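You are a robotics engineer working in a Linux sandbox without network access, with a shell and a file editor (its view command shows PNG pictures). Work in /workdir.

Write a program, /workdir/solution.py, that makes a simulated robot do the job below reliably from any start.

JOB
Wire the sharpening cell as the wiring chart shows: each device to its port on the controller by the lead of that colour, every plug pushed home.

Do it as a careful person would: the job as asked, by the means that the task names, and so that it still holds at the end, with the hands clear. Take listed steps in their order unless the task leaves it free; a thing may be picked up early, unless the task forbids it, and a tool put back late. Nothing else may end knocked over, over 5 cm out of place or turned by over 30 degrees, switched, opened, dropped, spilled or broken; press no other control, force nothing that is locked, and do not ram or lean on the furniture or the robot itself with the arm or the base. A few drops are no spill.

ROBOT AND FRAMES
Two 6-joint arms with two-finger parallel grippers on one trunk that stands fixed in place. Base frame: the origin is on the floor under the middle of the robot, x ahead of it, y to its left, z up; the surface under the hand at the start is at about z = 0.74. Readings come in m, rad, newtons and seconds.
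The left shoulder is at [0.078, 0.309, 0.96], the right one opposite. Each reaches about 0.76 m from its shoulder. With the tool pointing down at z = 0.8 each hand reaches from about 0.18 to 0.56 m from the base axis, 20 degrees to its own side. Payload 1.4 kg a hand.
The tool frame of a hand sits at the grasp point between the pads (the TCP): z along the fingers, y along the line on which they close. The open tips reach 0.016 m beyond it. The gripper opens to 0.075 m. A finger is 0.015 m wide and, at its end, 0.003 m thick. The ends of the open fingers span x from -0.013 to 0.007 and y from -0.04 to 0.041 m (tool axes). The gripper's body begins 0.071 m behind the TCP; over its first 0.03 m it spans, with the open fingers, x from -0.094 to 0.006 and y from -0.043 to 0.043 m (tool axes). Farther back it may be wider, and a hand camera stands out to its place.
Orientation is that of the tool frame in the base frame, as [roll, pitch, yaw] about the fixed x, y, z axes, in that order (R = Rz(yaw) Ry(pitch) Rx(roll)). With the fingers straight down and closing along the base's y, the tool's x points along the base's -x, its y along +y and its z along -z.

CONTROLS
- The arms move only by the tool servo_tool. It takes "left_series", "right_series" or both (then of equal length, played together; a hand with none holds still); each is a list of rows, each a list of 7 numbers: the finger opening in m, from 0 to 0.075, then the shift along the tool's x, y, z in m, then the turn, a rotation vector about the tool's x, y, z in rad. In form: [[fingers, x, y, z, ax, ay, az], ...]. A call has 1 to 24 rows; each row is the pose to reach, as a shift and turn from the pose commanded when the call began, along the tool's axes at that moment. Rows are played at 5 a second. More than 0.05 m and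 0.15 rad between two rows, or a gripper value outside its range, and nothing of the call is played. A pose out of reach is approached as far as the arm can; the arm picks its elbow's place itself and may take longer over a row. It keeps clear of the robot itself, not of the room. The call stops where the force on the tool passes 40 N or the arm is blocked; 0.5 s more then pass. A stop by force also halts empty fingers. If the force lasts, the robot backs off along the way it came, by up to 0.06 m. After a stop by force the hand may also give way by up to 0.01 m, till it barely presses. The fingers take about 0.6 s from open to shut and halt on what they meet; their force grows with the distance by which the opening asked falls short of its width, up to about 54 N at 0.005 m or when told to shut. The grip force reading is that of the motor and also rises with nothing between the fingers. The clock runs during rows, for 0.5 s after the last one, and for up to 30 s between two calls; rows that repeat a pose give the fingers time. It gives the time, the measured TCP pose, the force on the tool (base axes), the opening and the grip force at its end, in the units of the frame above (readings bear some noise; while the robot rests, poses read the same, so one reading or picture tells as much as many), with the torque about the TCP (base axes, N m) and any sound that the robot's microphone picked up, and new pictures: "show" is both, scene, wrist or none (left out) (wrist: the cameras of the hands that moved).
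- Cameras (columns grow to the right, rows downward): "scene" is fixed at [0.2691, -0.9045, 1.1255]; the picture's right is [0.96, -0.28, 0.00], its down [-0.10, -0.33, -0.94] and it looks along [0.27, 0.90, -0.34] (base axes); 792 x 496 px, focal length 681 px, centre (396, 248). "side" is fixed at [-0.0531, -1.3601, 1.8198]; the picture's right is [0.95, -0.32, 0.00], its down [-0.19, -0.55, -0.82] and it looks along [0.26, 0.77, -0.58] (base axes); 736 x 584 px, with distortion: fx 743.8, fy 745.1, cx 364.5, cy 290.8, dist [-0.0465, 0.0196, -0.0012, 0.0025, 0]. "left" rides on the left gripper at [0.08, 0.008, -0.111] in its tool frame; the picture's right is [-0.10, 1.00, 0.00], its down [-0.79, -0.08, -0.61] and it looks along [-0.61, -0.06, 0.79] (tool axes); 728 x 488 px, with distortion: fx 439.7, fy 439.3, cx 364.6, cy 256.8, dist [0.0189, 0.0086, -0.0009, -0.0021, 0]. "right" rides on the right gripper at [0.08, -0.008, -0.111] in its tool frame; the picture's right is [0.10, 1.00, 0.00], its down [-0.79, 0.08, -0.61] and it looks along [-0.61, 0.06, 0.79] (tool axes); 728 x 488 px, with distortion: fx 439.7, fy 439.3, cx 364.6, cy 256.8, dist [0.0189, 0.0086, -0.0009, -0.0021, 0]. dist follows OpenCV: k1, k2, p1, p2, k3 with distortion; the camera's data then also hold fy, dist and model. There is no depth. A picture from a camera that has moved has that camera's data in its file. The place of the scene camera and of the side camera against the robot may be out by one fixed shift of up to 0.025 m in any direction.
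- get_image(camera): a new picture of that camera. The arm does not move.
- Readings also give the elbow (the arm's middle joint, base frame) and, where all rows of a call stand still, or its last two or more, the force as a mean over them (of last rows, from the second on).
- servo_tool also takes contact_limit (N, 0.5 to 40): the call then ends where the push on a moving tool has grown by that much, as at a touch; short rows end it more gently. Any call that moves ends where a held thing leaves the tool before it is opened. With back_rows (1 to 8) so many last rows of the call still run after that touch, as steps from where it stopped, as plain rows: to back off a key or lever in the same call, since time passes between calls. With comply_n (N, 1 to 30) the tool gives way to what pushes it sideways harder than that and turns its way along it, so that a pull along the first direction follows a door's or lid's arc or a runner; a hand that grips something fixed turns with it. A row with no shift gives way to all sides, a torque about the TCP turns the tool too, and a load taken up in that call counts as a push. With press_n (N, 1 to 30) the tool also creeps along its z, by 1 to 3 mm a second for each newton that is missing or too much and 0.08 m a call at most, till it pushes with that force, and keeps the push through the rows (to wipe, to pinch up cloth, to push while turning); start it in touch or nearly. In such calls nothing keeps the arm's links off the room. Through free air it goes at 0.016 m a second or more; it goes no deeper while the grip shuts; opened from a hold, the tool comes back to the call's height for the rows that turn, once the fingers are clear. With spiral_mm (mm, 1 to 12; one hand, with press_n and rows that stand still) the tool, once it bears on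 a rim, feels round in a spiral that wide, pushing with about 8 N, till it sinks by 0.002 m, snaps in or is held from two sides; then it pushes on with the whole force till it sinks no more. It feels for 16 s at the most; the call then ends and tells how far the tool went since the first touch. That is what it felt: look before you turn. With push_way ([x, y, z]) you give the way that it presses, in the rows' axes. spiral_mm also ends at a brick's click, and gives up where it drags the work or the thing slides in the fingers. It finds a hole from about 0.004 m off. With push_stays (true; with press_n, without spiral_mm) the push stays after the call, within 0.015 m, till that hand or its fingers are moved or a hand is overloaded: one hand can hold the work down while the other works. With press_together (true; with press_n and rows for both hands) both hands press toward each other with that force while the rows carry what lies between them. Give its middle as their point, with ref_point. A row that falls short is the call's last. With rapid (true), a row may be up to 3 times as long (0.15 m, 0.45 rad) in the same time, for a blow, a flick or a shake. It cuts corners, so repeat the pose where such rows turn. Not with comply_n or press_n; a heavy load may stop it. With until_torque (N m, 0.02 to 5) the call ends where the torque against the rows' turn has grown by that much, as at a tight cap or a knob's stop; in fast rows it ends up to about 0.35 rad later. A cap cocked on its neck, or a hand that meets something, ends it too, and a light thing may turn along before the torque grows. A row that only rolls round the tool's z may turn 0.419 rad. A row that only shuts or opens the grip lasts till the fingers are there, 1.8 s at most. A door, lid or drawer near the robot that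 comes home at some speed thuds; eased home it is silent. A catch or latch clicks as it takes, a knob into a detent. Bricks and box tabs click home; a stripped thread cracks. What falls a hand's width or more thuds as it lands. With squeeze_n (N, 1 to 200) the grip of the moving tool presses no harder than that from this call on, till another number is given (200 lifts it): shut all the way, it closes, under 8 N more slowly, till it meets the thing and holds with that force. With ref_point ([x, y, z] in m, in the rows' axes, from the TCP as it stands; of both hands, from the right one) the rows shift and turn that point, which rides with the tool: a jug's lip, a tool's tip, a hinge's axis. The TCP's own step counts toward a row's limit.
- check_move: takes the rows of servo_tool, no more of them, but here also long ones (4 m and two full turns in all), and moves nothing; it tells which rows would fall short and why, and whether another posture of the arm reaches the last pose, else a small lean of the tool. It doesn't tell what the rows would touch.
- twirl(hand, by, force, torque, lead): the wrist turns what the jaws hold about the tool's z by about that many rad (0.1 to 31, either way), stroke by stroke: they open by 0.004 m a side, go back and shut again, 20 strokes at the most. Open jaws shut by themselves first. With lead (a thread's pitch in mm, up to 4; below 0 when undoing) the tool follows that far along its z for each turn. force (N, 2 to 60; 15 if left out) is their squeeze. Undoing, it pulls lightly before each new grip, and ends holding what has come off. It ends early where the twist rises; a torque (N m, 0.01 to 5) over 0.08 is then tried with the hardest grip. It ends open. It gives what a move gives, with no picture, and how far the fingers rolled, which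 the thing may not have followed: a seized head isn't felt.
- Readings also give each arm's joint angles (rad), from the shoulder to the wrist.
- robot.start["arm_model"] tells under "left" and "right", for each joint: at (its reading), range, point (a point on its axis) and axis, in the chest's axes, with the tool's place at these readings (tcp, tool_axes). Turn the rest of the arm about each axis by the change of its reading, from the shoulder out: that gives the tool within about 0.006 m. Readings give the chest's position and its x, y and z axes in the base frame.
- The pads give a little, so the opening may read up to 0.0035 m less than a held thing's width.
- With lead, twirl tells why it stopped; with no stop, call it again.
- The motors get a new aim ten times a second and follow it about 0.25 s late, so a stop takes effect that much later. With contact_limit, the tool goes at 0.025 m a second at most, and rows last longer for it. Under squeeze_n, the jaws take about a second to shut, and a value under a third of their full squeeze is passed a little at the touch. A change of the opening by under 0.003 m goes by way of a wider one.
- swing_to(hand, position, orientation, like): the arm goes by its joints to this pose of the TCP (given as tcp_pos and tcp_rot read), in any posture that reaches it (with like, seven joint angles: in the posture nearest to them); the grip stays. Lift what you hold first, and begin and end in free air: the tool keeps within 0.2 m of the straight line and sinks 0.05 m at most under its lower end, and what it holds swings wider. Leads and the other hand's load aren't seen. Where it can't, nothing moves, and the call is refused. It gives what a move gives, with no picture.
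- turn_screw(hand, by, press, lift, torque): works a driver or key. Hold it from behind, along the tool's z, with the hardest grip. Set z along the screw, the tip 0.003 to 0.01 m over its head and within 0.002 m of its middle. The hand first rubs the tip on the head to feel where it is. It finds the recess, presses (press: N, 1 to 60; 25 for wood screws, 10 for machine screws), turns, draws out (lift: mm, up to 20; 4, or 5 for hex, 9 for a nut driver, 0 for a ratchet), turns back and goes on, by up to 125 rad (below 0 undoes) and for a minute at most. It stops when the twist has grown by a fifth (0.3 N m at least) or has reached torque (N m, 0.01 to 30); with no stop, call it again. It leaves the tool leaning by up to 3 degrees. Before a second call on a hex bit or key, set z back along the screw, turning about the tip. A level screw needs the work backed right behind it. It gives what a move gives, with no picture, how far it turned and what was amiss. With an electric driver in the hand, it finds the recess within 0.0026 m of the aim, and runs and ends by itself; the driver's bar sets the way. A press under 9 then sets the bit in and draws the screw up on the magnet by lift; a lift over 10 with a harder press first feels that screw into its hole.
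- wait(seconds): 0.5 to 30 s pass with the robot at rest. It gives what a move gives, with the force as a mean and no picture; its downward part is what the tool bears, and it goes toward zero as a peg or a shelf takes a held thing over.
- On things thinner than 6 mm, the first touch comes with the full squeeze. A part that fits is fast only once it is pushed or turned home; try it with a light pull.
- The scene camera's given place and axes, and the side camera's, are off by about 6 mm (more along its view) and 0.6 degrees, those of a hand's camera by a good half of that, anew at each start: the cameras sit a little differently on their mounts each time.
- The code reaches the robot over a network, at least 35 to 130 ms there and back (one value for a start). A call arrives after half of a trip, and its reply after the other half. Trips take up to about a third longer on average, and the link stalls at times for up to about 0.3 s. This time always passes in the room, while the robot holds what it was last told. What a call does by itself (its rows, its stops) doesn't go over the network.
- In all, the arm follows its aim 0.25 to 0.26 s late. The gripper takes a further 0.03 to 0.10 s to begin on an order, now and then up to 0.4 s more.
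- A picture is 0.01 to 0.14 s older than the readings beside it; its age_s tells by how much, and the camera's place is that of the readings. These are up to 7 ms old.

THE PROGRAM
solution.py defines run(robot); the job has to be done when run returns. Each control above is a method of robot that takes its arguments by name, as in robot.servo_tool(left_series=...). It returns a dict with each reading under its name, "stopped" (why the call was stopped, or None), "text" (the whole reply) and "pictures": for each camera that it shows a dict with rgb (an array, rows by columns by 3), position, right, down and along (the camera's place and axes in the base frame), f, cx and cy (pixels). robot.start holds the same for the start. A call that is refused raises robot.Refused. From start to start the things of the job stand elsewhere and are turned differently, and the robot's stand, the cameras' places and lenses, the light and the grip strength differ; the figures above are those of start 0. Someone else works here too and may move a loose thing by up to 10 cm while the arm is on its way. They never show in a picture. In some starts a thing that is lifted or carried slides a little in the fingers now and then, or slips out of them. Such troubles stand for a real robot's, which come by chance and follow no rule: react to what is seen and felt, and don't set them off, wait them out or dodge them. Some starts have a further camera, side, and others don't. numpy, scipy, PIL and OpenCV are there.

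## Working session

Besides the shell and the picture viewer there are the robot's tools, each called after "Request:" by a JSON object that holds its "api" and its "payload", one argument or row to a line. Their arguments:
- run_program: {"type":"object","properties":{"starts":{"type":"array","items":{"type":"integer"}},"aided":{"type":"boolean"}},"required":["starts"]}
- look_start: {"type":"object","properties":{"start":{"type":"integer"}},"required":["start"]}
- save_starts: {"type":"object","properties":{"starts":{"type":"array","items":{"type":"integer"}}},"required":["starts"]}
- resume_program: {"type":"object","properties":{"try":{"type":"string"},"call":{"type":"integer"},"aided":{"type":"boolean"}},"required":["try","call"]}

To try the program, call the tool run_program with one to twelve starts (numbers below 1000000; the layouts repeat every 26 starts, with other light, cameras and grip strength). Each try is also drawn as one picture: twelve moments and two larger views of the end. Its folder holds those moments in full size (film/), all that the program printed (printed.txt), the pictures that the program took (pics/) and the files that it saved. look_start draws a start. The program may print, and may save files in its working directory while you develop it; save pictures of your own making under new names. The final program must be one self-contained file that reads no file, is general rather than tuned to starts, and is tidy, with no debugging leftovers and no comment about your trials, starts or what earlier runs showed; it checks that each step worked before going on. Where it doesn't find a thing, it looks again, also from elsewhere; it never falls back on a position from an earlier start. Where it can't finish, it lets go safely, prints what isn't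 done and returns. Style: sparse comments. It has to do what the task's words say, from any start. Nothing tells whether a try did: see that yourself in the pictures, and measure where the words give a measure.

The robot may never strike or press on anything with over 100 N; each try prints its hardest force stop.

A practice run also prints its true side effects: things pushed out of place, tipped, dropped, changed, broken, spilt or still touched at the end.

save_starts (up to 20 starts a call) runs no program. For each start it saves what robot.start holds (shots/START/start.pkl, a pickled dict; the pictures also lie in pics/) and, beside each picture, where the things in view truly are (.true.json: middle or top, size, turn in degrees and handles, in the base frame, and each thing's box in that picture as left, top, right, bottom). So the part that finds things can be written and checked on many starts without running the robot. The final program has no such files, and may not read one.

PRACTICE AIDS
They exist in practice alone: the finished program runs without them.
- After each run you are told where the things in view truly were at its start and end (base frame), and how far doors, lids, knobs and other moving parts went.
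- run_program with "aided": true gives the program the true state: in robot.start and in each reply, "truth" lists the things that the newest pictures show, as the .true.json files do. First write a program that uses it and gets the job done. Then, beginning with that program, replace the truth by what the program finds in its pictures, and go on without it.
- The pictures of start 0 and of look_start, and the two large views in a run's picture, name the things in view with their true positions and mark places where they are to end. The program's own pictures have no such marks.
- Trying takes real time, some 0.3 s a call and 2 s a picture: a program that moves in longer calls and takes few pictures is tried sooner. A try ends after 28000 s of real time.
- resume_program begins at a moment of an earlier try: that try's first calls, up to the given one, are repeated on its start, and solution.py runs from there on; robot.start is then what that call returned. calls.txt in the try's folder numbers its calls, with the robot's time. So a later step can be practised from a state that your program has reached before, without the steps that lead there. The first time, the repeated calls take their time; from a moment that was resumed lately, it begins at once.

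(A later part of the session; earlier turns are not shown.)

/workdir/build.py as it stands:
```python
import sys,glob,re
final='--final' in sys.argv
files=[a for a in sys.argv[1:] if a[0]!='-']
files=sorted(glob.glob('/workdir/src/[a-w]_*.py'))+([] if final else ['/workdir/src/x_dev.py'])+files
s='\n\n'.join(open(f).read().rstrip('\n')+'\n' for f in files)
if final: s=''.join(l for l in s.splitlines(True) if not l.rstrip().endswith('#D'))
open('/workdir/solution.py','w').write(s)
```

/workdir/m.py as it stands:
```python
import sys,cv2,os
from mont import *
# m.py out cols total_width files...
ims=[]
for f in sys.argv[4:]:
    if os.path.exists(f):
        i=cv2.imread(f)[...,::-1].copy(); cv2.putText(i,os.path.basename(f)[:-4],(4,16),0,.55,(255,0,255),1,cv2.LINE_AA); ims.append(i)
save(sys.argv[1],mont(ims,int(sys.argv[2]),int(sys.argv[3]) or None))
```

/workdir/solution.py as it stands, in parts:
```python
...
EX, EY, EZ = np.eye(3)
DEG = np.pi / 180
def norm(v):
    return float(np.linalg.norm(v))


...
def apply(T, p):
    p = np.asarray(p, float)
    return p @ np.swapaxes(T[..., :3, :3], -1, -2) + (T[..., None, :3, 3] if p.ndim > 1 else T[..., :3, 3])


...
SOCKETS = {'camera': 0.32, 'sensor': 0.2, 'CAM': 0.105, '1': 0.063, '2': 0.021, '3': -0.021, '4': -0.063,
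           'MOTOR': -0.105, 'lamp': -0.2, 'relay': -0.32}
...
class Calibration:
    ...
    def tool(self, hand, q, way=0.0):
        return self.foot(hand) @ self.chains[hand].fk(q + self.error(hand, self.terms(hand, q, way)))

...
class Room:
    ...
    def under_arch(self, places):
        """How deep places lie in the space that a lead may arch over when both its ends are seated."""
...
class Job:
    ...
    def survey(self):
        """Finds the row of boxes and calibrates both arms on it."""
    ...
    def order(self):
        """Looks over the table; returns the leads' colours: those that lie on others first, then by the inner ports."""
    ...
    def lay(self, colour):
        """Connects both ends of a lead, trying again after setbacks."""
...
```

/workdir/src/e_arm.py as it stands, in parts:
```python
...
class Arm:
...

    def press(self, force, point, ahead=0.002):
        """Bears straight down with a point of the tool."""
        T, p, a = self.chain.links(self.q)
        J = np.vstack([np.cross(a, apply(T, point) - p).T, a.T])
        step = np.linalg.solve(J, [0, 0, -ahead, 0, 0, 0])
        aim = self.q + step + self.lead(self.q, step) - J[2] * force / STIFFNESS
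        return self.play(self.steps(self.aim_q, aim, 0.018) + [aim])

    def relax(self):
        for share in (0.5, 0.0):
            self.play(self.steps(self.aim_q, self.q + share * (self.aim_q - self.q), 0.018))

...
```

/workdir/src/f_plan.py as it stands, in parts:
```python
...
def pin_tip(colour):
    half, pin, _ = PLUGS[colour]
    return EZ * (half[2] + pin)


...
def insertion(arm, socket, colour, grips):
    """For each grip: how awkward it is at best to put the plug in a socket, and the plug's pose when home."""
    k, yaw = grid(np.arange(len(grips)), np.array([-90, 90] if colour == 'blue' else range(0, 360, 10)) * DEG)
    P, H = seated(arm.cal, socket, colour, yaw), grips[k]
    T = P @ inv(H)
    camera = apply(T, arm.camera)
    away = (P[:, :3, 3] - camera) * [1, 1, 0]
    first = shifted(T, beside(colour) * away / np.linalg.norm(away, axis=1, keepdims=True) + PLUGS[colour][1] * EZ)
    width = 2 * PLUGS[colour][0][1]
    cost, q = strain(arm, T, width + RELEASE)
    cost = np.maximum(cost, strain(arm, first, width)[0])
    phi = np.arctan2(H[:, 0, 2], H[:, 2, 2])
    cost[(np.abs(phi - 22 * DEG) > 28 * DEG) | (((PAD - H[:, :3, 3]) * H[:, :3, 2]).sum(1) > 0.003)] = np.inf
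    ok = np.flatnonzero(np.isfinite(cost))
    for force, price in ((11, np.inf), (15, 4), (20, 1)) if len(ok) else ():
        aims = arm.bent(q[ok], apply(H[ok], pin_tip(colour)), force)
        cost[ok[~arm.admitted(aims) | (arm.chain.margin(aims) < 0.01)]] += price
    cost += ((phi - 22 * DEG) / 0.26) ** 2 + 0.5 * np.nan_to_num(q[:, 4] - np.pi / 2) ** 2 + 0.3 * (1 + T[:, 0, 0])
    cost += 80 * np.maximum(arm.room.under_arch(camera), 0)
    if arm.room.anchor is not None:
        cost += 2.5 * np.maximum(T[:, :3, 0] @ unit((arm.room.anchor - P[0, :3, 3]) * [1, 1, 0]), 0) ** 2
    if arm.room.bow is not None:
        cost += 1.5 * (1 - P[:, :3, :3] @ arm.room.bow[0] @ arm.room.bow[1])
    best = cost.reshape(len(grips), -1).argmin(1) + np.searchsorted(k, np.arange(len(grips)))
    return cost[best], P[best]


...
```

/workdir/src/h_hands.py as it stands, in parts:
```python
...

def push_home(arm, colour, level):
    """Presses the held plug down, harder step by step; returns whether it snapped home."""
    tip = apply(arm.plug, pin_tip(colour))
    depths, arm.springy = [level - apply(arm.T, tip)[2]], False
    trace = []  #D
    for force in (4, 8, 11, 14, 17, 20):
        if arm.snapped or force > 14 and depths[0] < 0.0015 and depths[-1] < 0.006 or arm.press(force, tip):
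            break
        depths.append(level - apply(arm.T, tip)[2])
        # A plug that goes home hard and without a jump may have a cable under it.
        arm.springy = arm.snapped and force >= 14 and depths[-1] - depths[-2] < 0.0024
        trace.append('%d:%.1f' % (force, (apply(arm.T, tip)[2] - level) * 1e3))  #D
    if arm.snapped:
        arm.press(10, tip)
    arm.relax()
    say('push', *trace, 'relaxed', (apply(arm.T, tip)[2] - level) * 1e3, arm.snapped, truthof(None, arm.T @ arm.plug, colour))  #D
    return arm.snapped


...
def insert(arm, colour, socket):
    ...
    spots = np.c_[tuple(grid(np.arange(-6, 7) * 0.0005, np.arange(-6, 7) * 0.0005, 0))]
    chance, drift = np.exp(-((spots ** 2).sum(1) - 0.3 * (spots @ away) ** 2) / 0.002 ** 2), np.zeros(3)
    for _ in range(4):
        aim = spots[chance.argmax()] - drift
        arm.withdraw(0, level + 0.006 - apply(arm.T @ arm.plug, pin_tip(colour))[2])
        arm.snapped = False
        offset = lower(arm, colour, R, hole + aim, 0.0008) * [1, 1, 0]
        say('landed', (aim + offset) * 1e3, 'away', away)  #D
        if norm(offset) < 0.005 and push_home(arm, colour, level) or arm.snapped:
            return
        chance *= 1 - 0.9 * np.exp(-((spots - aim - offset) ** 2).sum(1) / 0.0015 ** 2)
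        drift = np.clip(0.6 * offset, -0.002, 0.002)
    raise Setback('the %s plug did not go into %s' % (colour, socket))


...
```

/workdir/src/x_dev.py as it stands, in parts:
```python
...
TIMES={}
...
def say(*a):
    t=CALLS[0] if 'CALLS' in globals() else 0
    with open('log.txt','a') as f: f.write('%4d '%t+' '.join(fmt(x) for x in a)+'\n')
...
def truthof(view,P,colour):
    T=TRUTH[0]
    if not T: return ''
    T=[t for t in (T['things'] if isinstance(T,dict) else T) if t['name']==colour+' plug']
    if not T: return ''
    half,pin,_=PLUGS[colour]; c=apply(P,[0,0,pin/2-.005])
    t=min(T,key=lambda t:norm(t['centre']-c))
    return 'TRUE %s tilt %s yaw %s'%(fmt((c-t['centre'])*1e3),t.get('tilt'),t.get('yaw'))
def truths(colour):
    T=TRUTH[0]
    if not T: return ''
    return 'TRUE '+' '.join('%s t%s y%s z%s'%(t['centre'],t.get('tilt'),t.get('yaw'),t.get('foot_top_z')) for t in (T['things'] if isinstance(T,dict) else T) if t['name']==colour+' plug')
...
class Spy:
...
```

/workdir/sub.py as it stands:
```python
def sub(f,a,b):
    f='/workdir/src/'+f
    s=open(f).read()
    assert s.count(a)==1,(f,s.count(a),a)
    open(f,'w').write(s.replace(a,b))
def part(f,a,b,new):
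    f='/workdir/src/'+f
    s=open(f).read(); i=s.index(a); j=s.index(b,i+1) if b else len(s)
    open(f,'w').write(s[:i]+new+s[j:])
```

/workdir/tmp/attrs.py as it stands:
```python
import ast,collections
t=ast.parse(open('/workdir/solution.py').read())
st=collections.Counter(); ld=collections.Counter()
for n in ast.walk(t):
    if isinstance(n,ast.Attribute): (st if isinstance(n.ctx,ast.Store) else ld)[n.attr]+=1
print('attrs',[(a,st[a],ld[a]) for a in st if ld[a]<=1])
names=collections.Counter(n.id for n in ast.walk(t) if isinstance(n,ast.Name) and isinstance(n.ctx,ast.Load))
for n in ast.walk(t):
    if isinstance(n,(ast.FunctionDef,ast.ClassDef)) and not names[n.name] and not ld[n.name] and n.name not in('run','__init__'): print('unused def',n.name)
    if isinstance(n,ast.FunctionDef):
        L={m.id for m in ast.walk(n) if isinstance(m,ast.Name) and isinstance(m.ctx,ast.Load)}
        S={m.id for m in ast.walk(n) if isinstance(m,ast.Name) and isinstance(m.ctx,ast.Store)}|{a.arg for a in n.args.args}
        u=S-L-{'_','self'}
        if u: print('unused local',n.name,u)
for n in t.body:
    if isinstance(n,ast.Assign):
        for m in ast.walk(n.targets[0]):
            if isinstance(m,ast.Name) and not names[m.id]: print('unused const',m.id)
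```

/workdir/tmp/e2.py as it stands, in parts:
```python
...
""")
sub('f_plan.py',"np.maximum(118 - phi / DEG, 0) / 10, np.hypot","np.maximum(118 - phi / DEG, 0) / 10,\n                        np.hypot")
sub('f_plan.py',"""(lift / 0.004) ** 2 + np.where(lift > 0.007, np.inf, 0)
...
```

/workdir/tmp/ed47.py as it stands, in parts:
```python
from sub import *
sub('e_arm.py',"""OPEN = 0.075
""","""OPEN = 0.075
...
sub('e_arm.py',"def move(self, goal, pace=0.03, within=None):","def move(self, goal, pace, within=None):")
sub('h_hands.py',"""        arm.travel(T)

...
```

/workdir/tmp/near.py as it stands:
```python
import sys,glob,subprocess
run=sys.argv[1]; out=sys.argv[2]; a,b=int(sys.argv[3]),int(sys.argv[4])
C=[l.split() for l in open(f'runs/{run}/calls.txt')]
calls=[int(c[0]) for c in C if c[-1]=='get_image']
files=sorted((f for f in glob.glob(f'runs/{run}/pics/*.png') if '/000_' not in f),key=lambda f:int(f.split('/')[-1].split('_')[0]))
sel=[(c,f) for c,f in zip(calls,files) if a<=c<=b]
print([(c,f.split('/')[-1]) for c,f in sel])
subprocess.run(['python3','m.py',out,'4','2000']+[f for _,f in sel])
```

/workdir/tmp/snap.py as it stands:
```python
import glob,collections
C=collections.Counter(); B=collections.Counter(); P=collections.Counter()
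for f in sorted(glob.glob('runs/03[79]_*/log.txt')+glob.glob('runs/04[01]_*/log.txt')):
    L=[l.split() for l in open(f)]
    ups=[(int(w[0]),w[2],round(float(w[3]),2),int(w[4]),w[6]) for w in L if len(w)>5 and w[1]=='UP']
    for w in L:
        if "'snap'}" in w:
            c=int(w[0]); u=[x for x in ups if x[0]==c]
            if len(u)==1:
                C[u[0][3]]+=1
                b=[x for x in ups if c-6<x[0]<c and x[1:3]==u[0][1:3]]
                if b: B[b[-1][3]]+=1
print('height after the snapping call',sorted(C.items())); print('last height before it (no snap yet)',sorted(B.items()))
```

```bash
cd /workdir && cat > tmp/ed48.py <<'E'
from sub import *
sub('e_arm.py','''    def press(self, force, point, ahead=0.002):
        """Bears straight down with a point of the tool."""''','''    def press(self, force, point, turn=(0, 0, 0)):
        """Bears straight down with a point of the tool, and turns the tool about it."""''')
sub('e_arm.py',"[0, 0, -ahead, 0, 0, 0]","[0, 0, -0.002, *turn]")
sub('h_hands.py','''def push_home(''','''def straighten(arm, colour):
    """Rights a plug that leans in its socket, and presses it down flush."""
    for _ in range(3):
        turn = np.cross(EZ, (arm.T @ arm.plug)[:3, 2])
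        say('leans', colour, arm.hand, turn / DEG, 'tip', apply(arm.T @ arm.plug, pin_tip(colour)) * 1e3, truthof(None, arm.T @ arm.plug, colour))  #D
        if norm(turn) < 2.5 * DEG:
            return
        arm.press(6, apply(arm.plug, pin_tip(colour)), turn)
        say('  pressed', np.cross(EZ, (arm.T @ arm.plug)[:3, 2]) / DEG, truthof(None, arm.T @ arm.plug, colour))  #D
        arm.relax()


def push_home(''')
sub('h_hands.py','''or arm.snapped:
            return
''','''or arm.snapped:
            return straighten(arm, colour)
''')
sub('f_plan.py',"""    cost += 80 * np.maximum(arm.room.under_arch(camera), 0)
""","""    cost += 80 * np.maximum(arm.room.under_arch(camera), 0) + 15 * max(-arm.side * SOCKETS[socket] - 0.105, 0)
""")
E
PYTHONPATH=$PYTHONPATH:. python3 tmp/ed48.py; grep -n "press(" src/*.py | cut -c1-140
cat > tmp/only_blue.py <<'E'
def run(robot):
    robot = Spy(robot)
    job = Job(robot)
    job.survey()
    job.wiring = {'blue': ('CAM', 'camera')}
    job.order()
    job.lay('blue')
    say('FINAL', truths('blue'))
    say('END', TIMES)
E
python3 build.py tmp/only_blue.py && python3 -m py_compile solution.py; python3 -c "
import numpy as np
a=np.array([.1,0,-1]);t=np.cross([0,0,1],a);print(t,a+np.cross(t,a))"
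```

```text
src/e_arm.py:327:    def press(self, force, point, turn=(0, 0, 0)):
src/h_hands.py:265:        arm.press(6, apply(arm.plug, pin_tip(colour)), turn)
src/h_hands.py:276:        if arm.snapped or force > 14 and depths[0] < 0.0015 and depths[-1] < 0.006 or arm.press(force, tip):
src/h_hands.py:283:        arm.press(10, tip)
[-0.   0.1  0. ] [ 0.    0.   -1.01]
```

Request:
{"api": "run_program", "payload": {
  "starts": [1063,1071,41,45,48,65,67,85],
  "aided": true
}}

```text
start 1063: the program ran to its end; ended at 336 s after 223 calls; force stops 0; side effects: none; picture: runs/048_start1063/film.png
truly, at the start (base frame, m): blue lead middle [0.688, 0.207, 0.742]; blue plug middle [0.587, 0.279, 0.745], turned -91.0 degrees; blue plug middle [0.584, 0.139, 0.745], turned -91.0 degrees; yellow lead middle [0.564, -0.114, 0.743]; yellow plug middle [0.462, -0.04, 0.746], turned -92.0 degrees; yellow plug middle [0.457, -0.18, 0.746], turned -92.0 degrees; green lead middle [0.691, -0.059, 0.745]; green plug middle [0.561, -0.023, 0.746], turned -63.0 degrees; green plug middle [0.625, -0.148, 0.746], turned -63.0 degrees; red lead middle [0.642, -0.372, 0.743]; red plug middle [0.531, -0.316, 0.746], turned -82.0 degrees; red plug middle [0.549, -0.455, 0.746], turned -82.0 degrees
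truly, at the end (base frame, m): blue lead middle [0.386, 0.12, 0.814]; blue plug middle [0.355, 0.24, 0.784], turned -1.0 degrees; blue plug middle [0.356, 0.025, 0.784], turned 179.0 degrees; yellow lead middle [0.564, -0.114, 0.743]; yellow plug middle [0.462, -0.04, 0.746], turned -92.0 degrees; yellow plug middle [0.457, -0.18, 0.746], turned -92.0 degrees; green lead middle [0.691, -0.059, 0.745]; green plug middle [0.561, -0.023, 0.746], turned -63.0 degrees; green plug middle [0.625, -0.148, 0.746], turned -63.0 degrees; red lead middle [0.642, -0.372, 0.743]; red plug middle [0.531, -0.316, 0.746], turned -82.0 degrees; red plug middle [0.549, -0.455, 0.746], turned -82.0 degrees

start 1071: the program ran to its end; ended at 322 s after 219 calls; force stops 0; side effects: none; picture: runs/048_start1071/film.png
truly, at the start (base frame, m): blue lead middle [0.569, 0.379, 0.742]; blue plug middle [0.445, 0.387, 0.745], turned -59.0 degrees; blue plug middle [0.517, 0.267, 0.745], turned -59.0 degrees; yellow lead middle [0.634, 0.065, 0.743]; yellow plug middle [0.548, 0.157, 0.746], turned -103.0 degrees; yellow plug middle [0.516, 0.02, 0.746], turned -103.0 degrees; green lead middle [0.605, -0.12, 0.743]; green plug middle [0.512, -0.035, 0.746], turned -98.0 degrees; green plug middle [0.491, -0.174, 0.746], turned -99.0 degrees; red lead middle [0.686, -0.261, 0.743]; red plug middle [0.61, -0.143, 0.746], turned -94.0 degrees; red plug middle [0.601, -0.283, 0.746], turned -94.0 degrees; door lever middle [0.089, 0.622, 1.021], turned to -0.0 degrees (shut 0.0, open 40.0)
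truly, at the end (base frame, m): blue lead middle [0.379, 0.183, 0.805]; blue plug middle [0.355, 0.291, 0.784], turned -179.0 degrees; blue plug middle [0.355, 0.075, 0.784], turned -179.0 degrees; yellow lead middle [0.634, 0.065, 0.743]; yellow plug middle [0.548, 0.157, 0.746], turned -103.0 degrees; yellow plug middle [0.516, 0.02, 0.746], turned -103.0 degrees; green lead middle [0.605, -0.12, 0.743]; green plug middle [0.512, -0.035, 0.746], turned -98.0 degrees; green plug middle [0.491, -0.174, 0.746], turned -99.0 degrees; red lead middle [0.686, -0.261, 0.743]; red plug middle [0.61, -0.143, 0.746], turned -94.0 degrees; red plug middle [0.601, -0.283, 0.746], turned -94.0 degrees; door lever middle [0.089, 0.622, 1.021], turned to -0.0 degrees (shut 0.0, open 40.0)
truly, parts that move: door lever turns from 0 (shut) to 40 (open) degrees: -0 at the start, -0 to -0 on the way, -0 at the end

start 41: the program ran to its end; ended at 340 s after 242 calls; force stops 0; side effects: none; picture: runs/048_start41/film.png
truly, at the start (base frame, m): blue lead middle [0.713, 0.139, 0.744]; blue plug middle [0.616, 0.217, 0.745], turned -94.0 degrees; blue plug middle [0.606, 0.077, 0.745], turned -94.0 degrees; yellow lead middle [0.625, 0.077, 0.744]; yellow plug middle [0.511, 0.13, 0.746], turned -81.0 degrees; yellow plug middle [0.533, -0.008, 0.746], turned -80.0 degrees; green lead middle [0.622, -0.024, 0.743]; green plug middle [0.537, 0.069, 0.746], turned -104.0 degrees; green plug middle [0.503, -0.067, 0.746], turned -104.0 degrees; red lead middle [0.722, -0.336, 0.743]; red plug middle [0.638, -0.242, 0.746], turned -103.0 degrees; red plug middle [0.606, -0.378, 0.746], turned -103.0 degrees
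truly, at the end (base frame, m): blue lead middle [0.394, 0.174, 0.849]; blue plug middle [0.355, 0.29, 0.784], turned 0.0 degrees; blue plug middle [0.355, 0.075, 0.784], turned -179.0 degrees; yellow lead middle [0.625, 0.077, 0.744]; yellow plug middle [0.511, 0.13, 0.746], turned -81.0 degrees; yellow plug middle [0.533, -0.008, 0.746], turned -80.0 degrees; green lead middle [0.622, -0.024, 0.743]; green plug middle [0.537, 0.069, 0.746], turned -104.0 degrees; green plug middle [0.503, -0.067, 0.746], turned -104.0 degrees; red lead middle [0.722, -0.336, 0.743]; red plug middle [0.638, -0.242, 0.746], turned -103.0 degrees; red plug middle [0.606, -0.378, 0.746], turned -103.0 degrees

start 45: the program ran to its end; ended at 315 s after 220 calls; force stops 0; side effects: none; picture: runs/048_start45/film.png
truly, at the start (base frame, m): blue lead middle [0.719, 0.196, 0.743]; blue plug middle [0.635, 0.248, 0.745], turned -100.0 degrees; blue plug middle [0.611, 0.11, 0.745], turned -100.0 degrees; yellow lead middle [0.647, 0.097, 0.744]; yellow plug middle [0.522, 0.113, 0.746], turned -63.0 degrees; yellow plug middle [0.584, -0.013, 0.747], turned -63.0 degrees; green lead middle [0.621, -0.031, 0.743]; green plug middle [0.527, 0.053, 0.746], turned -98.0 degrees; green plug middle [0.507, -0.086, 0.746], turned -98.0 degrees; red lead middle [0.661, -0.324, 0.743]; red plug middle [0.571, -0.238, 0.746], turned -99.0 degrees; red plug middle [0.548, -0.376, 0.746], turned -99.0 degrees
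truly, at the end (base frame, m): blue lead middle [0.433, 0.198, 0.805]; blue plug middle [0.405, 0.29, 0.784], turned -1.0 degrees; blue plug middle [0.405, 0.075, 0.784], turned -179.0 degrees; yellow lead middle [0.647, 0.097, 0.744]; yellow plug middle [0.522, 0.113, 0.746], turned -63.0 degrees; yellow plug middle [0.584, -0.013, 0.747], turned -63.0 degrees; green lead middle [0.621, -0.031, 0.743]; green plug middle [0.527, 0.053, 0.746], turned -98.0 degrees; green plug middle [0.507, -0.086, 0.746], turned -98.0 degrees; red lead middle [0.661, -0.324, 0.743]; red plug middle [0.571, -0.238, 0.746], turned -99.0 degrees; red plug middle [0.548, -0.376, 0.746], turned -99.0 degrees

start 48: the program ran to its end; ended at 426 s after 304 calls; force stops 0; side effects: none; picture: runs/048_start48/film.png
truly, at the start (base frame, m): blue lead middle [0.677, 0.4, 0.742]; blue plug middle [0.558, 0.435, 0.745], turned -72.0 degrees; blue plug middle [0.601, 0.302, 0.745], turned -72.0 degrees; yellow lead middle [0.638, 0.211, 0.743]; yellow plug middle [0.532, 0.28, 0.746], turned -89.0 degrees; yellow plug middle [0.533, 0.14, 0.746], turned -89.0 degrees; green lead middle [0.633, -0.049, 0.743]; green plug middle [0.534, 0.029, 0.746], turned -94.0 degrees; green plug middle [0.523, -0.111, 0.746], turned -94.0 degrees; red lead middle [0.656, -0.275, 0.743]; red plug middle [0.56, -0.196, 0.746], turned -95.0 degrees; red plug middle [0.548, -0.336, 0.746], turned -95.0 degrees; door lever middle [0.139, 0.672, 1.021], turned to -0.0 degrees (shut 0.0, open 40.0)
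truly, at the end (base frame, m): blue lead middle [0.383, 0.271, 0.82]; blue plug middle [0.405, 0.339, 0.784], turned -179.0 degrees; blue plug middle [0.402, 0.127, 0.788], turned -179.0 degrees; yellow lead middle [0.636, 0.211, 0.743]; yellow plug middle [0.529, 0.28, 0.746], turned -91.0 degrees; yellow plug middle [0.533, 0.14, 0.746], turned -89.0 degrees; green lead middle [0.633, -0.049, 0.743]; green plug middle [0.534, 0.029, 0.746], turned -94.0 degrees; green plug middle [0.523, -0.111, 0.746], turned -94.0 degrees; red lead middle [0.656, -0.275, 0.743]; red plug middle [0.56, -0.196, 0.746], turned -95.0 degrees; red plug middle [0.548, -0.336, 0.746], turned -95.0 degrees; door lever middle [0.139, 0.672, 1.021], turned to -0.0 degrees (shut 0.0, open 40.0)
truly, parts that move: door lever turns from 0 (shut) to 40 (open) degrees: -0 at the start, -0 to -0 on the way, -0 at the end

start 65: the program ran to its end; ended at 380 s after 261 calls; force stops 0; side effects: none; picture: runs/048_start65/film.png
truly, at the start (base frame, m): blue lead middle [0.613, 0.422, 0.742]; blue plug middle [0.491, 0.445, 0.745], turned -67.0 degrees; blue plug middle [0.547, 0.317, 0.745], turned -67.0 degrees; yellow lead middle [0.695, 0.134, 0.744]; yellow plug middle [0.573, 0.142, 0.746], turned -60.0 degrees; yellow plug middle [0.642, 0.021, 0.746], turned -60.0 degrees; green lead middle [0.663, -0.015, 0.743]; green plug middle [0.57, 0.071, 0.746], turned -99.0 degrees; green plug middle [0.548, -0.068, 0.746], turned -99.0 degrees; red lead middle [0.639, -0.295, 0.743]; red plug middle [0.543, -0.217, 0.746], turned -95.0 degrees; red plug middle [0.531, -0.357, 0.746], turned -95.0 degrees
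truly, at the end (base frame, m): blue lead middle [0.432, 0.247, 0.853]; blue plug middle [0.405, 0.34, 0.784], turned 180.0 degrees; blue plug middle [0.405, 0.125, 0.784], turned -178.0 degrees; yellow lead middle [0.695, 0.134, 0.744]; yellow plug middle [0.573, 0.142, 0.746], turned -60.0 degrees; yellow plug middle [0.642, 0.021, 0.746], turned -60.0 degrees; green lead middle [0.663, -0.015, 0.743]; green plug middle [0.57, 0.071, 0.746], turned -99.0 degrees; green plug middle [0.548, -0.068, 0.746], turned -99.0 degrees; red lead middle [0.639, -0.295, 0.743]; red plug middle [0.543, -0.217, 0.746], turned -95.0 degrees; red plug middle [0.531, -0.357, 0.746], turned -95.0 degrees
truly, parts that move: door lever turns from 0 (shut) to 40 (open) degrees: -0 at the start, -0 to -0 on the way, -0 at the end

start 67: the program ran to its end; ended at 314 s after 217 calls; force stops 0; side effects: none; picture: runs/048_start67/film.png
truly, at the start (base frame, m): blue lead middle [0.713, 0.139, 0.744]; blue plug middle [0.616, 0.217, 0.745], turned -94.0 degrees; blue plug middle [0.606, 0.077, 0.745], turned -94.0 degrees; yellow lead middle [0.625, 0.077, 0.744]; yellow plug middle [0.511, 0.13, 0.746], turned -81.0 degrees; yellow plug middle [0.533, -0.008, 0.746], turned -80.0 degrees; green lead middle [0.622, -0.024, 0.743]; green plug middle [0.537, 0.069, 0.746], turned -104.0 degrees; green plug middle [0.503, -0.067, 0.746], turned -104.0 degrees; red lead middle [0.722, -0.336, 0.743]; red plug middle [0.638, -0.242, 0.746], turned -103.0 degrees; red plug middle [0.606, -0.378, 0.746], turned -103.0 degrees
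truly, at the end (base frame, m): blue lead middle [0.375, 0.174, 0.813]; blue plug middle [0.354, 0.29, 0.784], turned 0.0 degrees; blue plug middle [0.355, 0.075, 0.785], turned 179.0 degrees; yellow lead middle [0.625, 0.079, 0.744]; yellow plug middle [0.51, 0.139, 0.746], turned -84.0 degrees; yellow plug middle [0.533, -0.008, 0.746], turned -80.0 degrees; green lead middle [0.622, -0.024, 0.743]; green plug middle [0.537, 0.069, 0.746], turned -104.0 degrees; green plug middle [0.503, -0.067, 0.746], turned -104.0 degrees; red lead middle [0.722, -0.336, 0.743]; red plug middle [0.638, -0.242, 0.746], turned -103.0 degrees; red plug middle [0.606, -0.378, 0.746], turned -103.0 degrees

start 85: the program ran to its end; ended at 336 s after 240 calls; force stops 0; side effects: none; picture: runs/048_start85/film.png
truly, at the start (base frame, m): blue lead middle [0.645, 0.294, 0.742]; blue plug middle [0.541, 0.363, 0.745], turned -89.0 degrees; blue plug middle [0.543, 0.223, 0.745], turned -89.0 degrees; yellow lead middle [0.643, 0.001, 0.744]; yellow plug middle [0.545, 0.037, 0.746], turned -87.0 degrees; yellow plug middle [0.553, -0.102, 0.746], turned -87.0 degrees; green lead middle [0.644, -0.133, 0.743]; green plug middle [0.579, -0.063, 0.746], turned -112.0 degrees; green plug middle [0.526, -0.192, 0.746], turned -112.0 degrees; red lead middle [0.706, -0.3, 0.744]; red plug middle [0.601, -0.232, 0.746], turned -88.0 degrees; red plug middle [0.605, -0.371, 0.746], turned -88.0 degrees
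truly, at the end (base frame, m): blue lead middle [0.372, 0.169, 0.824]; blue plug middle [0.354, 0.29, 0.784], turned -2.0 degrees; blue plug middle [0.355, 0.075, 0.784], turned -180.0 degrees; yellow lead middle [0.643, 0.001, 0.744]; yellow plug middle [0.545, 0.037, 0.746], turned -87.0 degrees; yellow plug middle [0.553, -0.102, 0.746], turned -87.0 degrees; green lead middle [0.644, -0.133, 0.743]; green plug middle [0.579, -0.063, 0.746], turned -112.0 degrees; green plug middle [0.526, -0.192, 0.746], turned -112.0 degrees; red lead middle [0.706, -0.3, 0.744]; red plug middle [0.601, -0.232, 0.746], turned -88.0 degrees; red plug middle [0.605, -0.371, 0.746], turned -88.0 degrees; door lever middle [0.089, 0.622, 1.021], turned to -0.0 degrees (shut 0.0, open 40.0)
truly, parts that move: door lever turns from 0 (shut) to 40 (open) degrees: -0 at the start, -0 to -0 on the way, -0 at the end
```

```bash
cd /workdir && for d in runs/048_*; do echo "== $(basename $d)"; grep -E "leans|pressed|UP b [0-9.]+ [0-3] |DONE|FINAL|SETBACK|ATTEMPT|pop" $d/log.txt | sed -E 's/TRUE \([^)]*\)//; s/ yaw.*//; s/ -?0\.0+\)/)/; s/blue //; s/ +/ /g; s/(DONE \w+).*/\1/; s/ y-?[0-9.]+//g' | tr '\n' ';' ; echo; done
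```

```text
== 048_start1063
 107 UP b 0.025 0 tilt 3; 110 leans right (-0.355 0.283) tip (361.4 19.8 760.3) tilt 3; 110 DONE CAM; 216 UP b 0.24 0 tilt 2; 219 leans left (-0.237 -0.294) tip (361.8 233.0 759.6) tilt 2; 219 DONE camera; 223 FINAL TRUE [0.355, 0.24, 0.784] t0 z[0.761, 0.807] [0.356, 0.025, 0.784] t2 z[0.761, 0.808];
== 048_start1071
 110 UP b 0.075 0 tilt 1; 113 leans right (-0.395 0.065) tip (355.9 75.9 759.9) tilt 1; 113 DONE CAM; 212 UP b 0.29 0 tilt 3; 215 leans left (0.057 -0.465) tip (356.3 292.4 763.2) tilt 3; 215 DONE camera; 219 FINAL TRUE [0.355, 0.291, 0.784] t2 z[0.761, 0.808] [0.355, 0.075, 0.784] t0 z[0.761, 0.807];
== 048_start41
 99 UP b 0.075 0 tilt 0; 102 leans right (0.184 0.404) tip (348.9 73.4 761.2) tilt 0; 102 DONE CAM; 235 UP b 0.29 0 tilt 2; 238 leans left (0.208 -0.439) tip (350.0 293.3 764.1) tilt 2; 238 DONE camera; 242 FINAL TRUE [0.355, 0.29, 0.784] t2 z[0.761, 0.807] [0.355, 0.075, 0.784] t0 z[0.761, 0.807];
== 048_start45
 111 UP b 0.075 0 tilt 2; 114 leans right (-0.025 0.464) tip (399.3 77.9 758.3) tilt 2; 114 DONE CAM; 211 UP b 0.29 0 tilt 3; 214 leans left (-0.497 -0.555) tip (394.7 290.2 763.0) tilt 3; 214 DONE camera; 220 FINAL TRUE [0.405, 0.29, 0.784] t0 z[0.761, 0.807] [0.405, 0.075, 0.784] t1 z[0.761, 0.807];
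== 048_start48
 127 UP b 0.12 0 tilt 2; 130 leans left (0.464 -0.263) tip (398.6 124.8 764.6) tilt 2; 130 DONE CAM; 198 UP b 0.12 3 tilt 12; 201 UP b 0.12 2 tilt 13; 211 UP b 0.12 3 tilt 12; 295 UP b 0.34 0 tilt 1; 298 leans left (-0.240 0.115) tip (392.8 336.8 763.8) tilt 1; 298 DONE camera; 304 FINAL TRUE [0.405, 0.339, 0.784] t2 z[0.761, 0.807] [0.402, 0.127, 0.788] t10 z[0.764, 0.813];
== 048_start65
 130 UP b 0.12 0 tilt 2; 133 leans left (-1.3 -0.4) tip (403.9 128.6 762.8) tilt 2; 133 DONE CAM; 251 UP b 0.34 0 tilt 0; 254 leans left (-0.048 -0.384) tip (402.4 339.7 760.9) tilt 0; 254 DONE camera; 261 FINAL TRUE [0.405, 0.34, 0.784] t0 z[0.761, 0.807] [0.405, 0.125, 0.784] t1 z[0.761, 0.807];
== 048_start67
 108 UP b 0.075 1 tilt 5; 111 leans right (-0.455 0.374) tip (347.1 73.6 765.1) tilt 5; 111 DONE CAM; 210 UP b 0.29 0 tilt 3; 213 leans left (0.180 -0.031) tip (349.7 288.4 761.6) tilt 3; 213 DONE camera; 217 FINAL TRUE [0.354, 0.29, 0.784] t2 z[0.761, 0.808] [0.355, 0.075, 0.785] t0 z[0.762, 0.808];
== 048_start85
 106 UP b 0.075 0 tilt 2; 109 leans right (-0.381 0.145) tip (351.8 74.2 760.5) tilt 2; 109 DONE CAM; 233 UP b 0.29 0 tilt 2; 236 leans left (-0.258 0.551) tip (354.0 292.6 763.6) tilt 2; 236 DONE camera; 240 FINAL TRUE [0.354, 0.29, 0.784] t2 z[0.761, 0.808] [0.355, 0.075, 0.784] t1 z[0.761, 0.807];
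```

```bash
cd /workdir && cp old/src_047/e_arm.py old/src_047/h_hands.py src/ && python3 build.py --final && diff solution.py old/final_047.py; sed -i 's/C\[u\[0\]\[3\]\]+=1/C[(u[0][1] in "gy",u[0][3])]+=1/; s/B\[b\[-1\]\[3\]\]+=1/B[(u[0][1] in "gy",b[-1][3])]+=1/' tmp/snap.py; python3 tmp/snap.py
cat > tmp/st.py <<'E'
import glob,collections,numpy as np,re
# the last inspection's readings of every plug in the unaided debug runs
out=[]
for f in sorted(glob.glob('runs/04[47]_*/log.txt')):
    L=[l.split() for l in open(f)]
    if not any(w[1:2]==['DONE'] for w in L): continue
    last=max(i for i,w in enumerate(L) if w[1:2]==['DONE'])
    H=collections.defaultdict(list)
    for w in L[last:]:
        if w[1]=='stands': H[w[2]].append((float(w[4]),float(w[10]),float(w[11]),float(w[12])))
    for k,h in H.items():
        g=[x for x in h if x[2]-.6*x[3]>.45 and x[1]<11]
        out.append((np.mean([x[0] for x in g]),f[5:-8],k,[(x[0],x[1]) for x in g]))
out.sort(reverse=True)
for o in out[:14]: print('%.2f'%o[0],*o[1:])
a=np.array([o[0] for o in out]); print(len(a),np.percentile(a,[5,25,50,75,90,95]).round(2))
E
python3 tmp/st.py
```

```text
1190c1190
<     cost += 80 * np.maximum(arm.room.under_arch(camera), 0) + 15 * max(-arm.side * SOCKETS[socket] - 0.105, 0)
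---
>     cost += 80 * np.maximum(arm.room.under_arch(camera), 0)
height after the snapping call [((False, 0), 142), ((False, 1), 23), ((False, 2), 1), ((True, -1), 5), ((True, 0), 139), ((True, 1), 4)]
last height before it (no snap yet) [((False, 2), 9), ((False, 3), 8), ((False, 4), 109), ((True, 1), 6), ((True, 2), 4), ((True, 3), 16), ((True, 4), 105), ((True, 5), 17)]
2.07 047_start1067 camera [(1.97, 2.91), (5.78, 6.36), (0.37, 8.29), (0.15, 5.62)]
1.20 044_start1031 lamp [(1.62, 0.28), (0.89, 2.76), (1.09, 2.33)]
1.13 047_start1071 CAM [(2.26, 1.3), (0.42, 5.84), (0.72, 7.16)]
1.12 047_start1063 3 [(1.92, 1.07), (0.32, 2.33)]
1.10 047_start1074 camera [(1.29, 3.31), (0.92, 2.41)]
1.02 044_start1033 camera [(1.05, 3.13), (0.99, 4.26)]
1.00 044_start1032 camera [(1.6, 3.75), (1.2, 4.22), (0.19, 6.6)]
0.99 044_start1035 camera [(0.94, 4.88), (1.05, 4.39)]
0.99 047_start1064 lamp [(1.17, 1.03), (0.81, 2.33)]
0.98 047_start1065 camera [(1.14, 6.07), (0.83, 6.42)]
0.97 047_start1063 CAM [(1.82, 1.54), (0.12, 7.05)]
0.96 044_start1026 3 [(0.8, 0.95), (1.12, 0.72)]
0.94 044_start1034 lamp [(1.51, 1.52), (1.25, 1.69), (0.0586, 2.44)]
0.91 044_start1032 2 [(1.04, 0.36), (0.78, 2.37)]
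184 [-0.56  0.02  0.37  0.61  0.86  0.98]
```

```bash
cd /workdir && cat > tmp/st2.py <<'E'
import glob,collections,numpy as np,re
G=collections.defaultdict(list); S=collections.defaultdict(list)
for f in sorted(glob.glob('runs/04[47]_*/log.txt')):
    L=[l.split() for l in open(f)]
    if not any(w[1:2]==['DONE'] for w in L): continue
    last=max(i for i,w in enumerate(L) if w[1:2]==['DONE']); n=collections.Counter()
    for w in L[last:]:
        if w[1]=='stands':
            n[w[2]]+=1
            if float(w[11])-.6*float(w[12])>.45 and (f[14:18],w[2]) not in (('1063','3'),('1063','CAM'),('1071','CAM')):
                G[w[2],min(n[w[2]],2)].append(float(w[4])); S[w[2],min(n[w[2]],2)].append(float(w[8]))
for k in sorted(G): print(k,len(G[k]),'median %.2f  sd %.2f  max %.2f slant %.0f'%(np.median(G[k]),np.std(G[k]),max(G[k]),np.mean(S[k])))
E
python3 tmp/st2.py; grep -c "NOT SEATED" runs/04[47]_*/log.txt | grep -v ":0"; grep -n "def note_labels" -A48 src/g_find.py | sed -n 1,50p
```

```text
('2', 1) 23 median 0.17  sd 0.47  max 1.38 slant 49
('2', 2) 4 median 0.58  sd 0.69  max 0.95 slant 54
('3', 1) 22 median 0.52  sd 0.31  max 1.11 slant 49
('3', 2) 9 median 0.30  sd 0.54  max 1.12 slant 55
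('CAM', 1) 21 median 0.10  sd 0.77  max 2.18 slant 51
('CAM', 2) 8 median -0.20  sd 0.62  max 0.54 slant 55
('MOTOR', 1) 23 median 0.42  sd 0.40  max 1.21 slant 52
('MOTOR', 2) 5 median 0.12  sd 2.26  max 1.01 slant 55
('camera', 1) 22 median 0.61  sd 0.64  max 1.97 slant 51
('camera', 2) 13 median 0.51  sd 1.53  max 5.78 slant 51
('lamp', 1) 23 median 0.67  sd 0.54  max 1.62 slant 49
('lamp', 2) 13 median 0.71  sd 0.46  max 1.38 slant 51
('relay', 1) 23 median 0.49  sd 0.33  max 0.94 slant 51
('relay', 2) 4 median 0.51  sd 0.15  max 0.69 slant 51
('sensor', 1) 23 median 0.33  sd 0.44  max 0.97 slant 49
('sensor', 2) 4 median 0.39  sd 0.58  max 0.83 slant 50
runs/044_start1028/log.txt:1
runs/044_start1031/log.txt:1
runs/047_start1064/log.txt:3
runs/047_start1071/log.txt:2
212:def note_labels(view, room):
213-    """Keeps the sharpest picture of the print by each open socket."""
214-    marks = view.marks()
215-    pairs = match_marks(marks, apply(room.cal.row, MARKS), 0.004)
216-    for i, j in pairs[pairs[:, 0] < len(SOCKETS)]:
217-        name, hole = list(SOCKETS)[i], view.on_level(marks[j, :2], TOP)
218-        ink, seen = lettering(view, hole)
219-        worth = view.scale(hole) * seen ** 4 * -unit(hole - view.T[:3, 3])[2]
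220-        if worth > room.labels.get(name, (0.3 * view.scale(hole),))[0]:
221-            room.labels[name] = worth, ink[LABEL_RIM:-LABEL_RIM, LABEL_RIM:-LABEL_RIM]
222-
223-
224-def by_label(view, socket, room):
225-    """Where a picture has a socket, by the print in front of it; None if that is not made out."""
226-    if socket not in room.labels:
227-        return None
228-    hole = room.cal.socket(socket)
229-    match = cv2.matchTemplate(lettering(view, hole)[0], room.labels[socket][1], cv2.TM_CCOEFF_NORMED)
230-    at = np.array(np.unravel_index(match.argmax(), match.shape))
231-    say('  label', socket, match.max(), (at - LABEL_RIM) * LABEL_STEP * 1e3)  #D
232-    return hole + np.r_[(at - LABEL_RIM) * LABEL_STEP, 0] if match.max() > 0.5 else None
233-
234-
235-def seat_gap(view, socket, room):
236-    """How high a picture shows a plug above its socket, and the weight of that: none if it is not upright there."""
237-    seat, hole = room.plugged[socket], by_label(view, socket, room)
238-    spread = 0.0006 if hole is not None else 0.0022
239-    hole = room.cal.socket(socket) if hole is None else hole
240-    home = shifted(seated(room.cal, socket, *seat), hole - room.cal.socket(socket))
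241-    P, agree, disagree = fit_plug([view], seat.colour, home, [0.004, 0.004, 0.001, 0.12, 0.12, 0.3])
242-    ray = unit(apply(P, EZ * PLUGS[seat.colour][0][2]) - view.T[:3, 3])
243-    height, _, miss = np.linalg.solve(np.c_[EZ, -ray, unit(np.cross(EZ, ray))], view.T[:3, 3] - hole)
244-    say('stands', socket, 'height', height * 1e3, 'miss', miss * 1e3, 'slant', np.arccos(-ray[2]) / DEG, 'tilt', np.arccos(-P[2, 2]) / DEG, agree, disagree, truthof(view, P, seat.colour))  #D
245-    upright = agree - 0.6 * disagree > 0.45 and -P[2, 2] > np.cos(11 * DEG) and abs(miss) < 0.004 and height > -0.005
246-    return height, upright / (spread + 0.002 * disagree) ** 2
247-
248-
249-def is_home(readings, last):
250-    """Whether heights with their weights put a plug down on its box; the last look decides a doubt in its favour."""
251-    heights, weights = np.transpose(readings)
252-    if not weights.any():
253-        return False
254-    spread = weights.sum() ** -0.5
255-    return np.average(heights, weights=weights) < (0.0012 + spread if last else 0.0022 - 2.5 * spread)
256-
257-
258-def clutter(plug, colour, points):
259-    """For many sets of points near a loose plug: the share at which the pictures show a cable or another plug."""
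260-    local = apply(inv(plug.pose), points.reshape(-1, 3))
```

```bash
cd /workdir; sed -n '/^ 7[0-9][0-9] plan red/,/^1090/p' runs/047_start1064/log.txt | grep -E "plan |DONE|SETBACK|shift |tow |find red.*\(|touch|lay down" | cut -c1-130 | awk '!s[substr($0,6,28)]++' | head -32; python3 tmp/near.py 047_start1064 tmp/o5.png 800 830 >/dev/null && python3 -c "
import cv2; i=cv2.imread('tmp/o5.png'); cv2.imwrite('tmp/o5.png',cv2.resize(i,None,fx=.8,fy=.8,interpolation=cv2.INTER_AREA))"
```

```text
 736 plan red MOTOR 4.98 (0.604 -0.300 0.747) (-0.847 -0.532 0.000) right front
 745 touch (-0.750 0.435 -0.209) load (0.000 0.000 0.000 0.000 0.000 0.000)
 794 DONE red MOTOR (-0.984 0.179 0.023)
 811 find red 2 right ['(0.470 -0.081 0.747)'] 2 
 811 plan red relay 29.76 (0.470 -0.081 0.747) (0.260 -0.966 0.000) right front
 813 SETBACK red the right arm cannot reach a pose 
 825 find red 1 left ['(0.467 -0.083 0.747)'] 0 
 825 SETBACK red the red plug lies badly for the hands 
 843 shift red (0.467 -0.083 0.747) 4 502 118 6.40
 854 tow right (0.478 -0.082 0.755) (1.3 2.7 2.9) gap 0.0117
 871 tow right (0.477 -0.079 0.756) (-2.1 -1.3 0.6) gap 0.012
 879 SETBACK red the red cable is out of reach 
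 905 tow right (0.477 -0.068 0.755) (-5.1 -0.5 10.7) gap 0.0025
 905 tow to (0.549 -0.040 0.762) 1.09 1.00 0 0.52
 925 find red 1 right ['(0.493 -0.105 0.736)'] 1 
 925 plan red relay 33.37 (0.493 -0.105 0.736) (0.207 -0.891 0.405) right front
 947 touch (0.1 -0.1 7.6) load (0.0 25.0 0.0 -42.3 0.0 0.0)
 947 SETBACK red the fingers do not get down to the red plug 
 961 shift red (0.493 -0.105 0.736) 4 268 334 13.35
 969 tow right (0.468 -0.107 0.755) (-1.9 -2.6 10.5) gap 0
 985 tow left (0.451 -0.023 0.785) (-3.4 2.2 0.2) gap 0
1012 find red 4 right ['(0.462 -0.115 0.748)'] 2 
1012 plan red relay 42.26 (0.462 -0.115 0.748) (0.122 -0.986 -0.110) right front
1015 SETBACK red the red plug is no longer where it was 
1029 shift red (0.462 -0.115 0.748) 4 408 305 7.98
1034 tow right (0.452 -0.015 0.785) (-1.9 -2.3 -0.1) gap 0.0001
1047 tow right (0.452 -0.007 0.785) (-2.2 -1.4 0.3) gap 0.0026
1047 tow to (0.532 -0.053 0.771) 1.37 1.00 0 0.26
1079 find red 1 right ['(0.482 -0.079 0.748)'] 0 
1079 plan red relay 22.12 (0.482 -0.079 0.748) (0.316 -0.941 0.123) left front
```

View /workdir/tmp/o5.png

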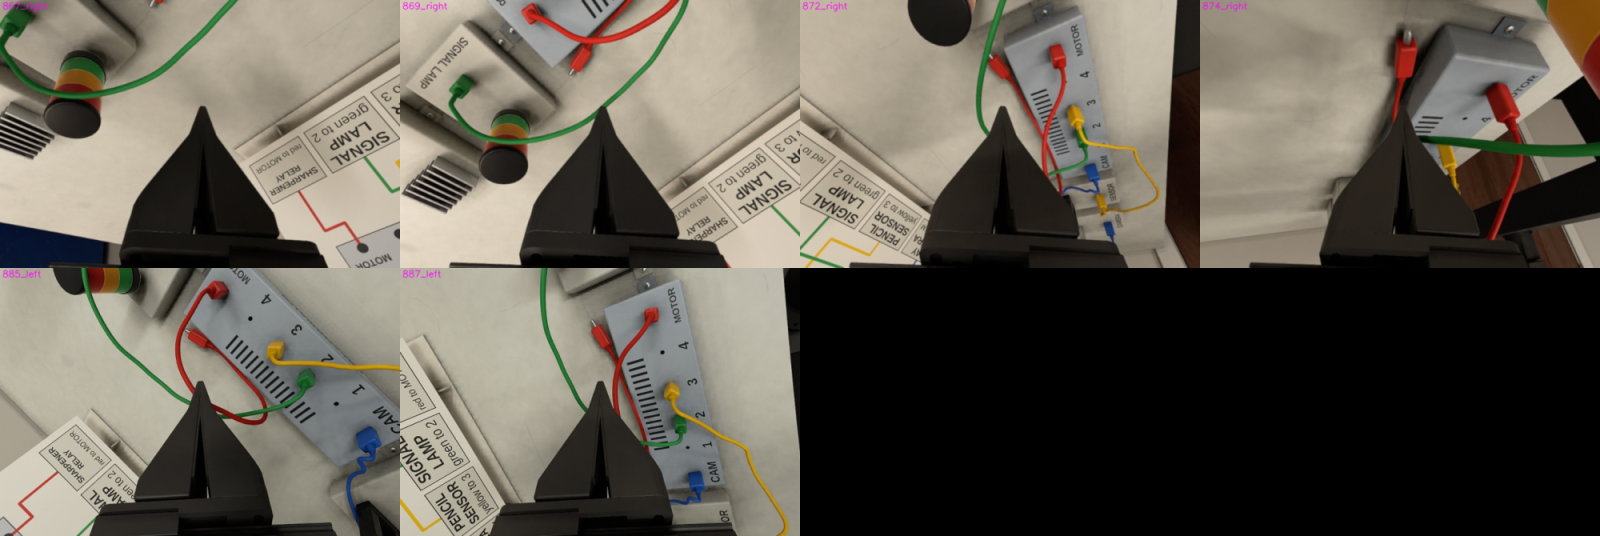

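```bash
cd /workdir && python3 build.py --final && python3 -m py_compile solution.py && cp solution.py old/final_049.py && rm -rf old/src_049 && cp -r src old/src_049; diff old/final_045.py solution.py | grep '^>' ; awk 'length>120' solution.py | wc -l; grep -n -E "#D|say\(|dump\(|truth|open\(|pickle|imwrite" solution.py; PYTHONPATH=$PYTHONPATH:. python3 tmp/attrs.py | tail -5; md5sum solution.py
```

```text
> # Metres a row: with an empty hand, with a lead in it, and once something has held the arm back.
> BRISK, CARRY, CREEP = 0.03, 0.016, 0.008
>         self.opening, self.snapped, self.springy, self.wary = OPEN, False, False, False
>                 self.wary = True
>     def travel(self, goal, pace=BRISK, short_by=(0, 0, 0), level=CRUISE):
>                 self.wary = True
>     def follow(self, path, pace):
>             for q in self.steps(last, goal, min(pace, CREEP) if self.wary else pace):
>         stopped = self.play(aims + [aim])
>     def move(self, goal, pace, within=None):
>     cost += 80 * np.maximum(arm.room.under_arch(camera), 0) + 15 * max(-arm.side * SOCKETS[socket] - 0.105, 0)
>     arm.wary = False
>     giver.travel(P @ inv(giver.plug), CARRY)
>     arm.travel(pin_at(arm, colour, R, cal.socket(socket) + 0.018 * EZ), CARRY)
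>         arm.wary = True
>     arm.travel(T, CARRY, 0.02 * EZ)
>         arm.travel(goals[cost.argmin()], CARRY, 0.025 * EZ, TOP + 0.05 + 0.5 * hanging)
0
attrs [('blobs', 1, 1), ('wary', 5, 1), ('T0', 1, 1), ('popped', 3, 1), ('hue', 1, 1)]
unused local order {'places'}
0e9b482b24b70b09aaa8f64ab75f2f92  solution.py
```

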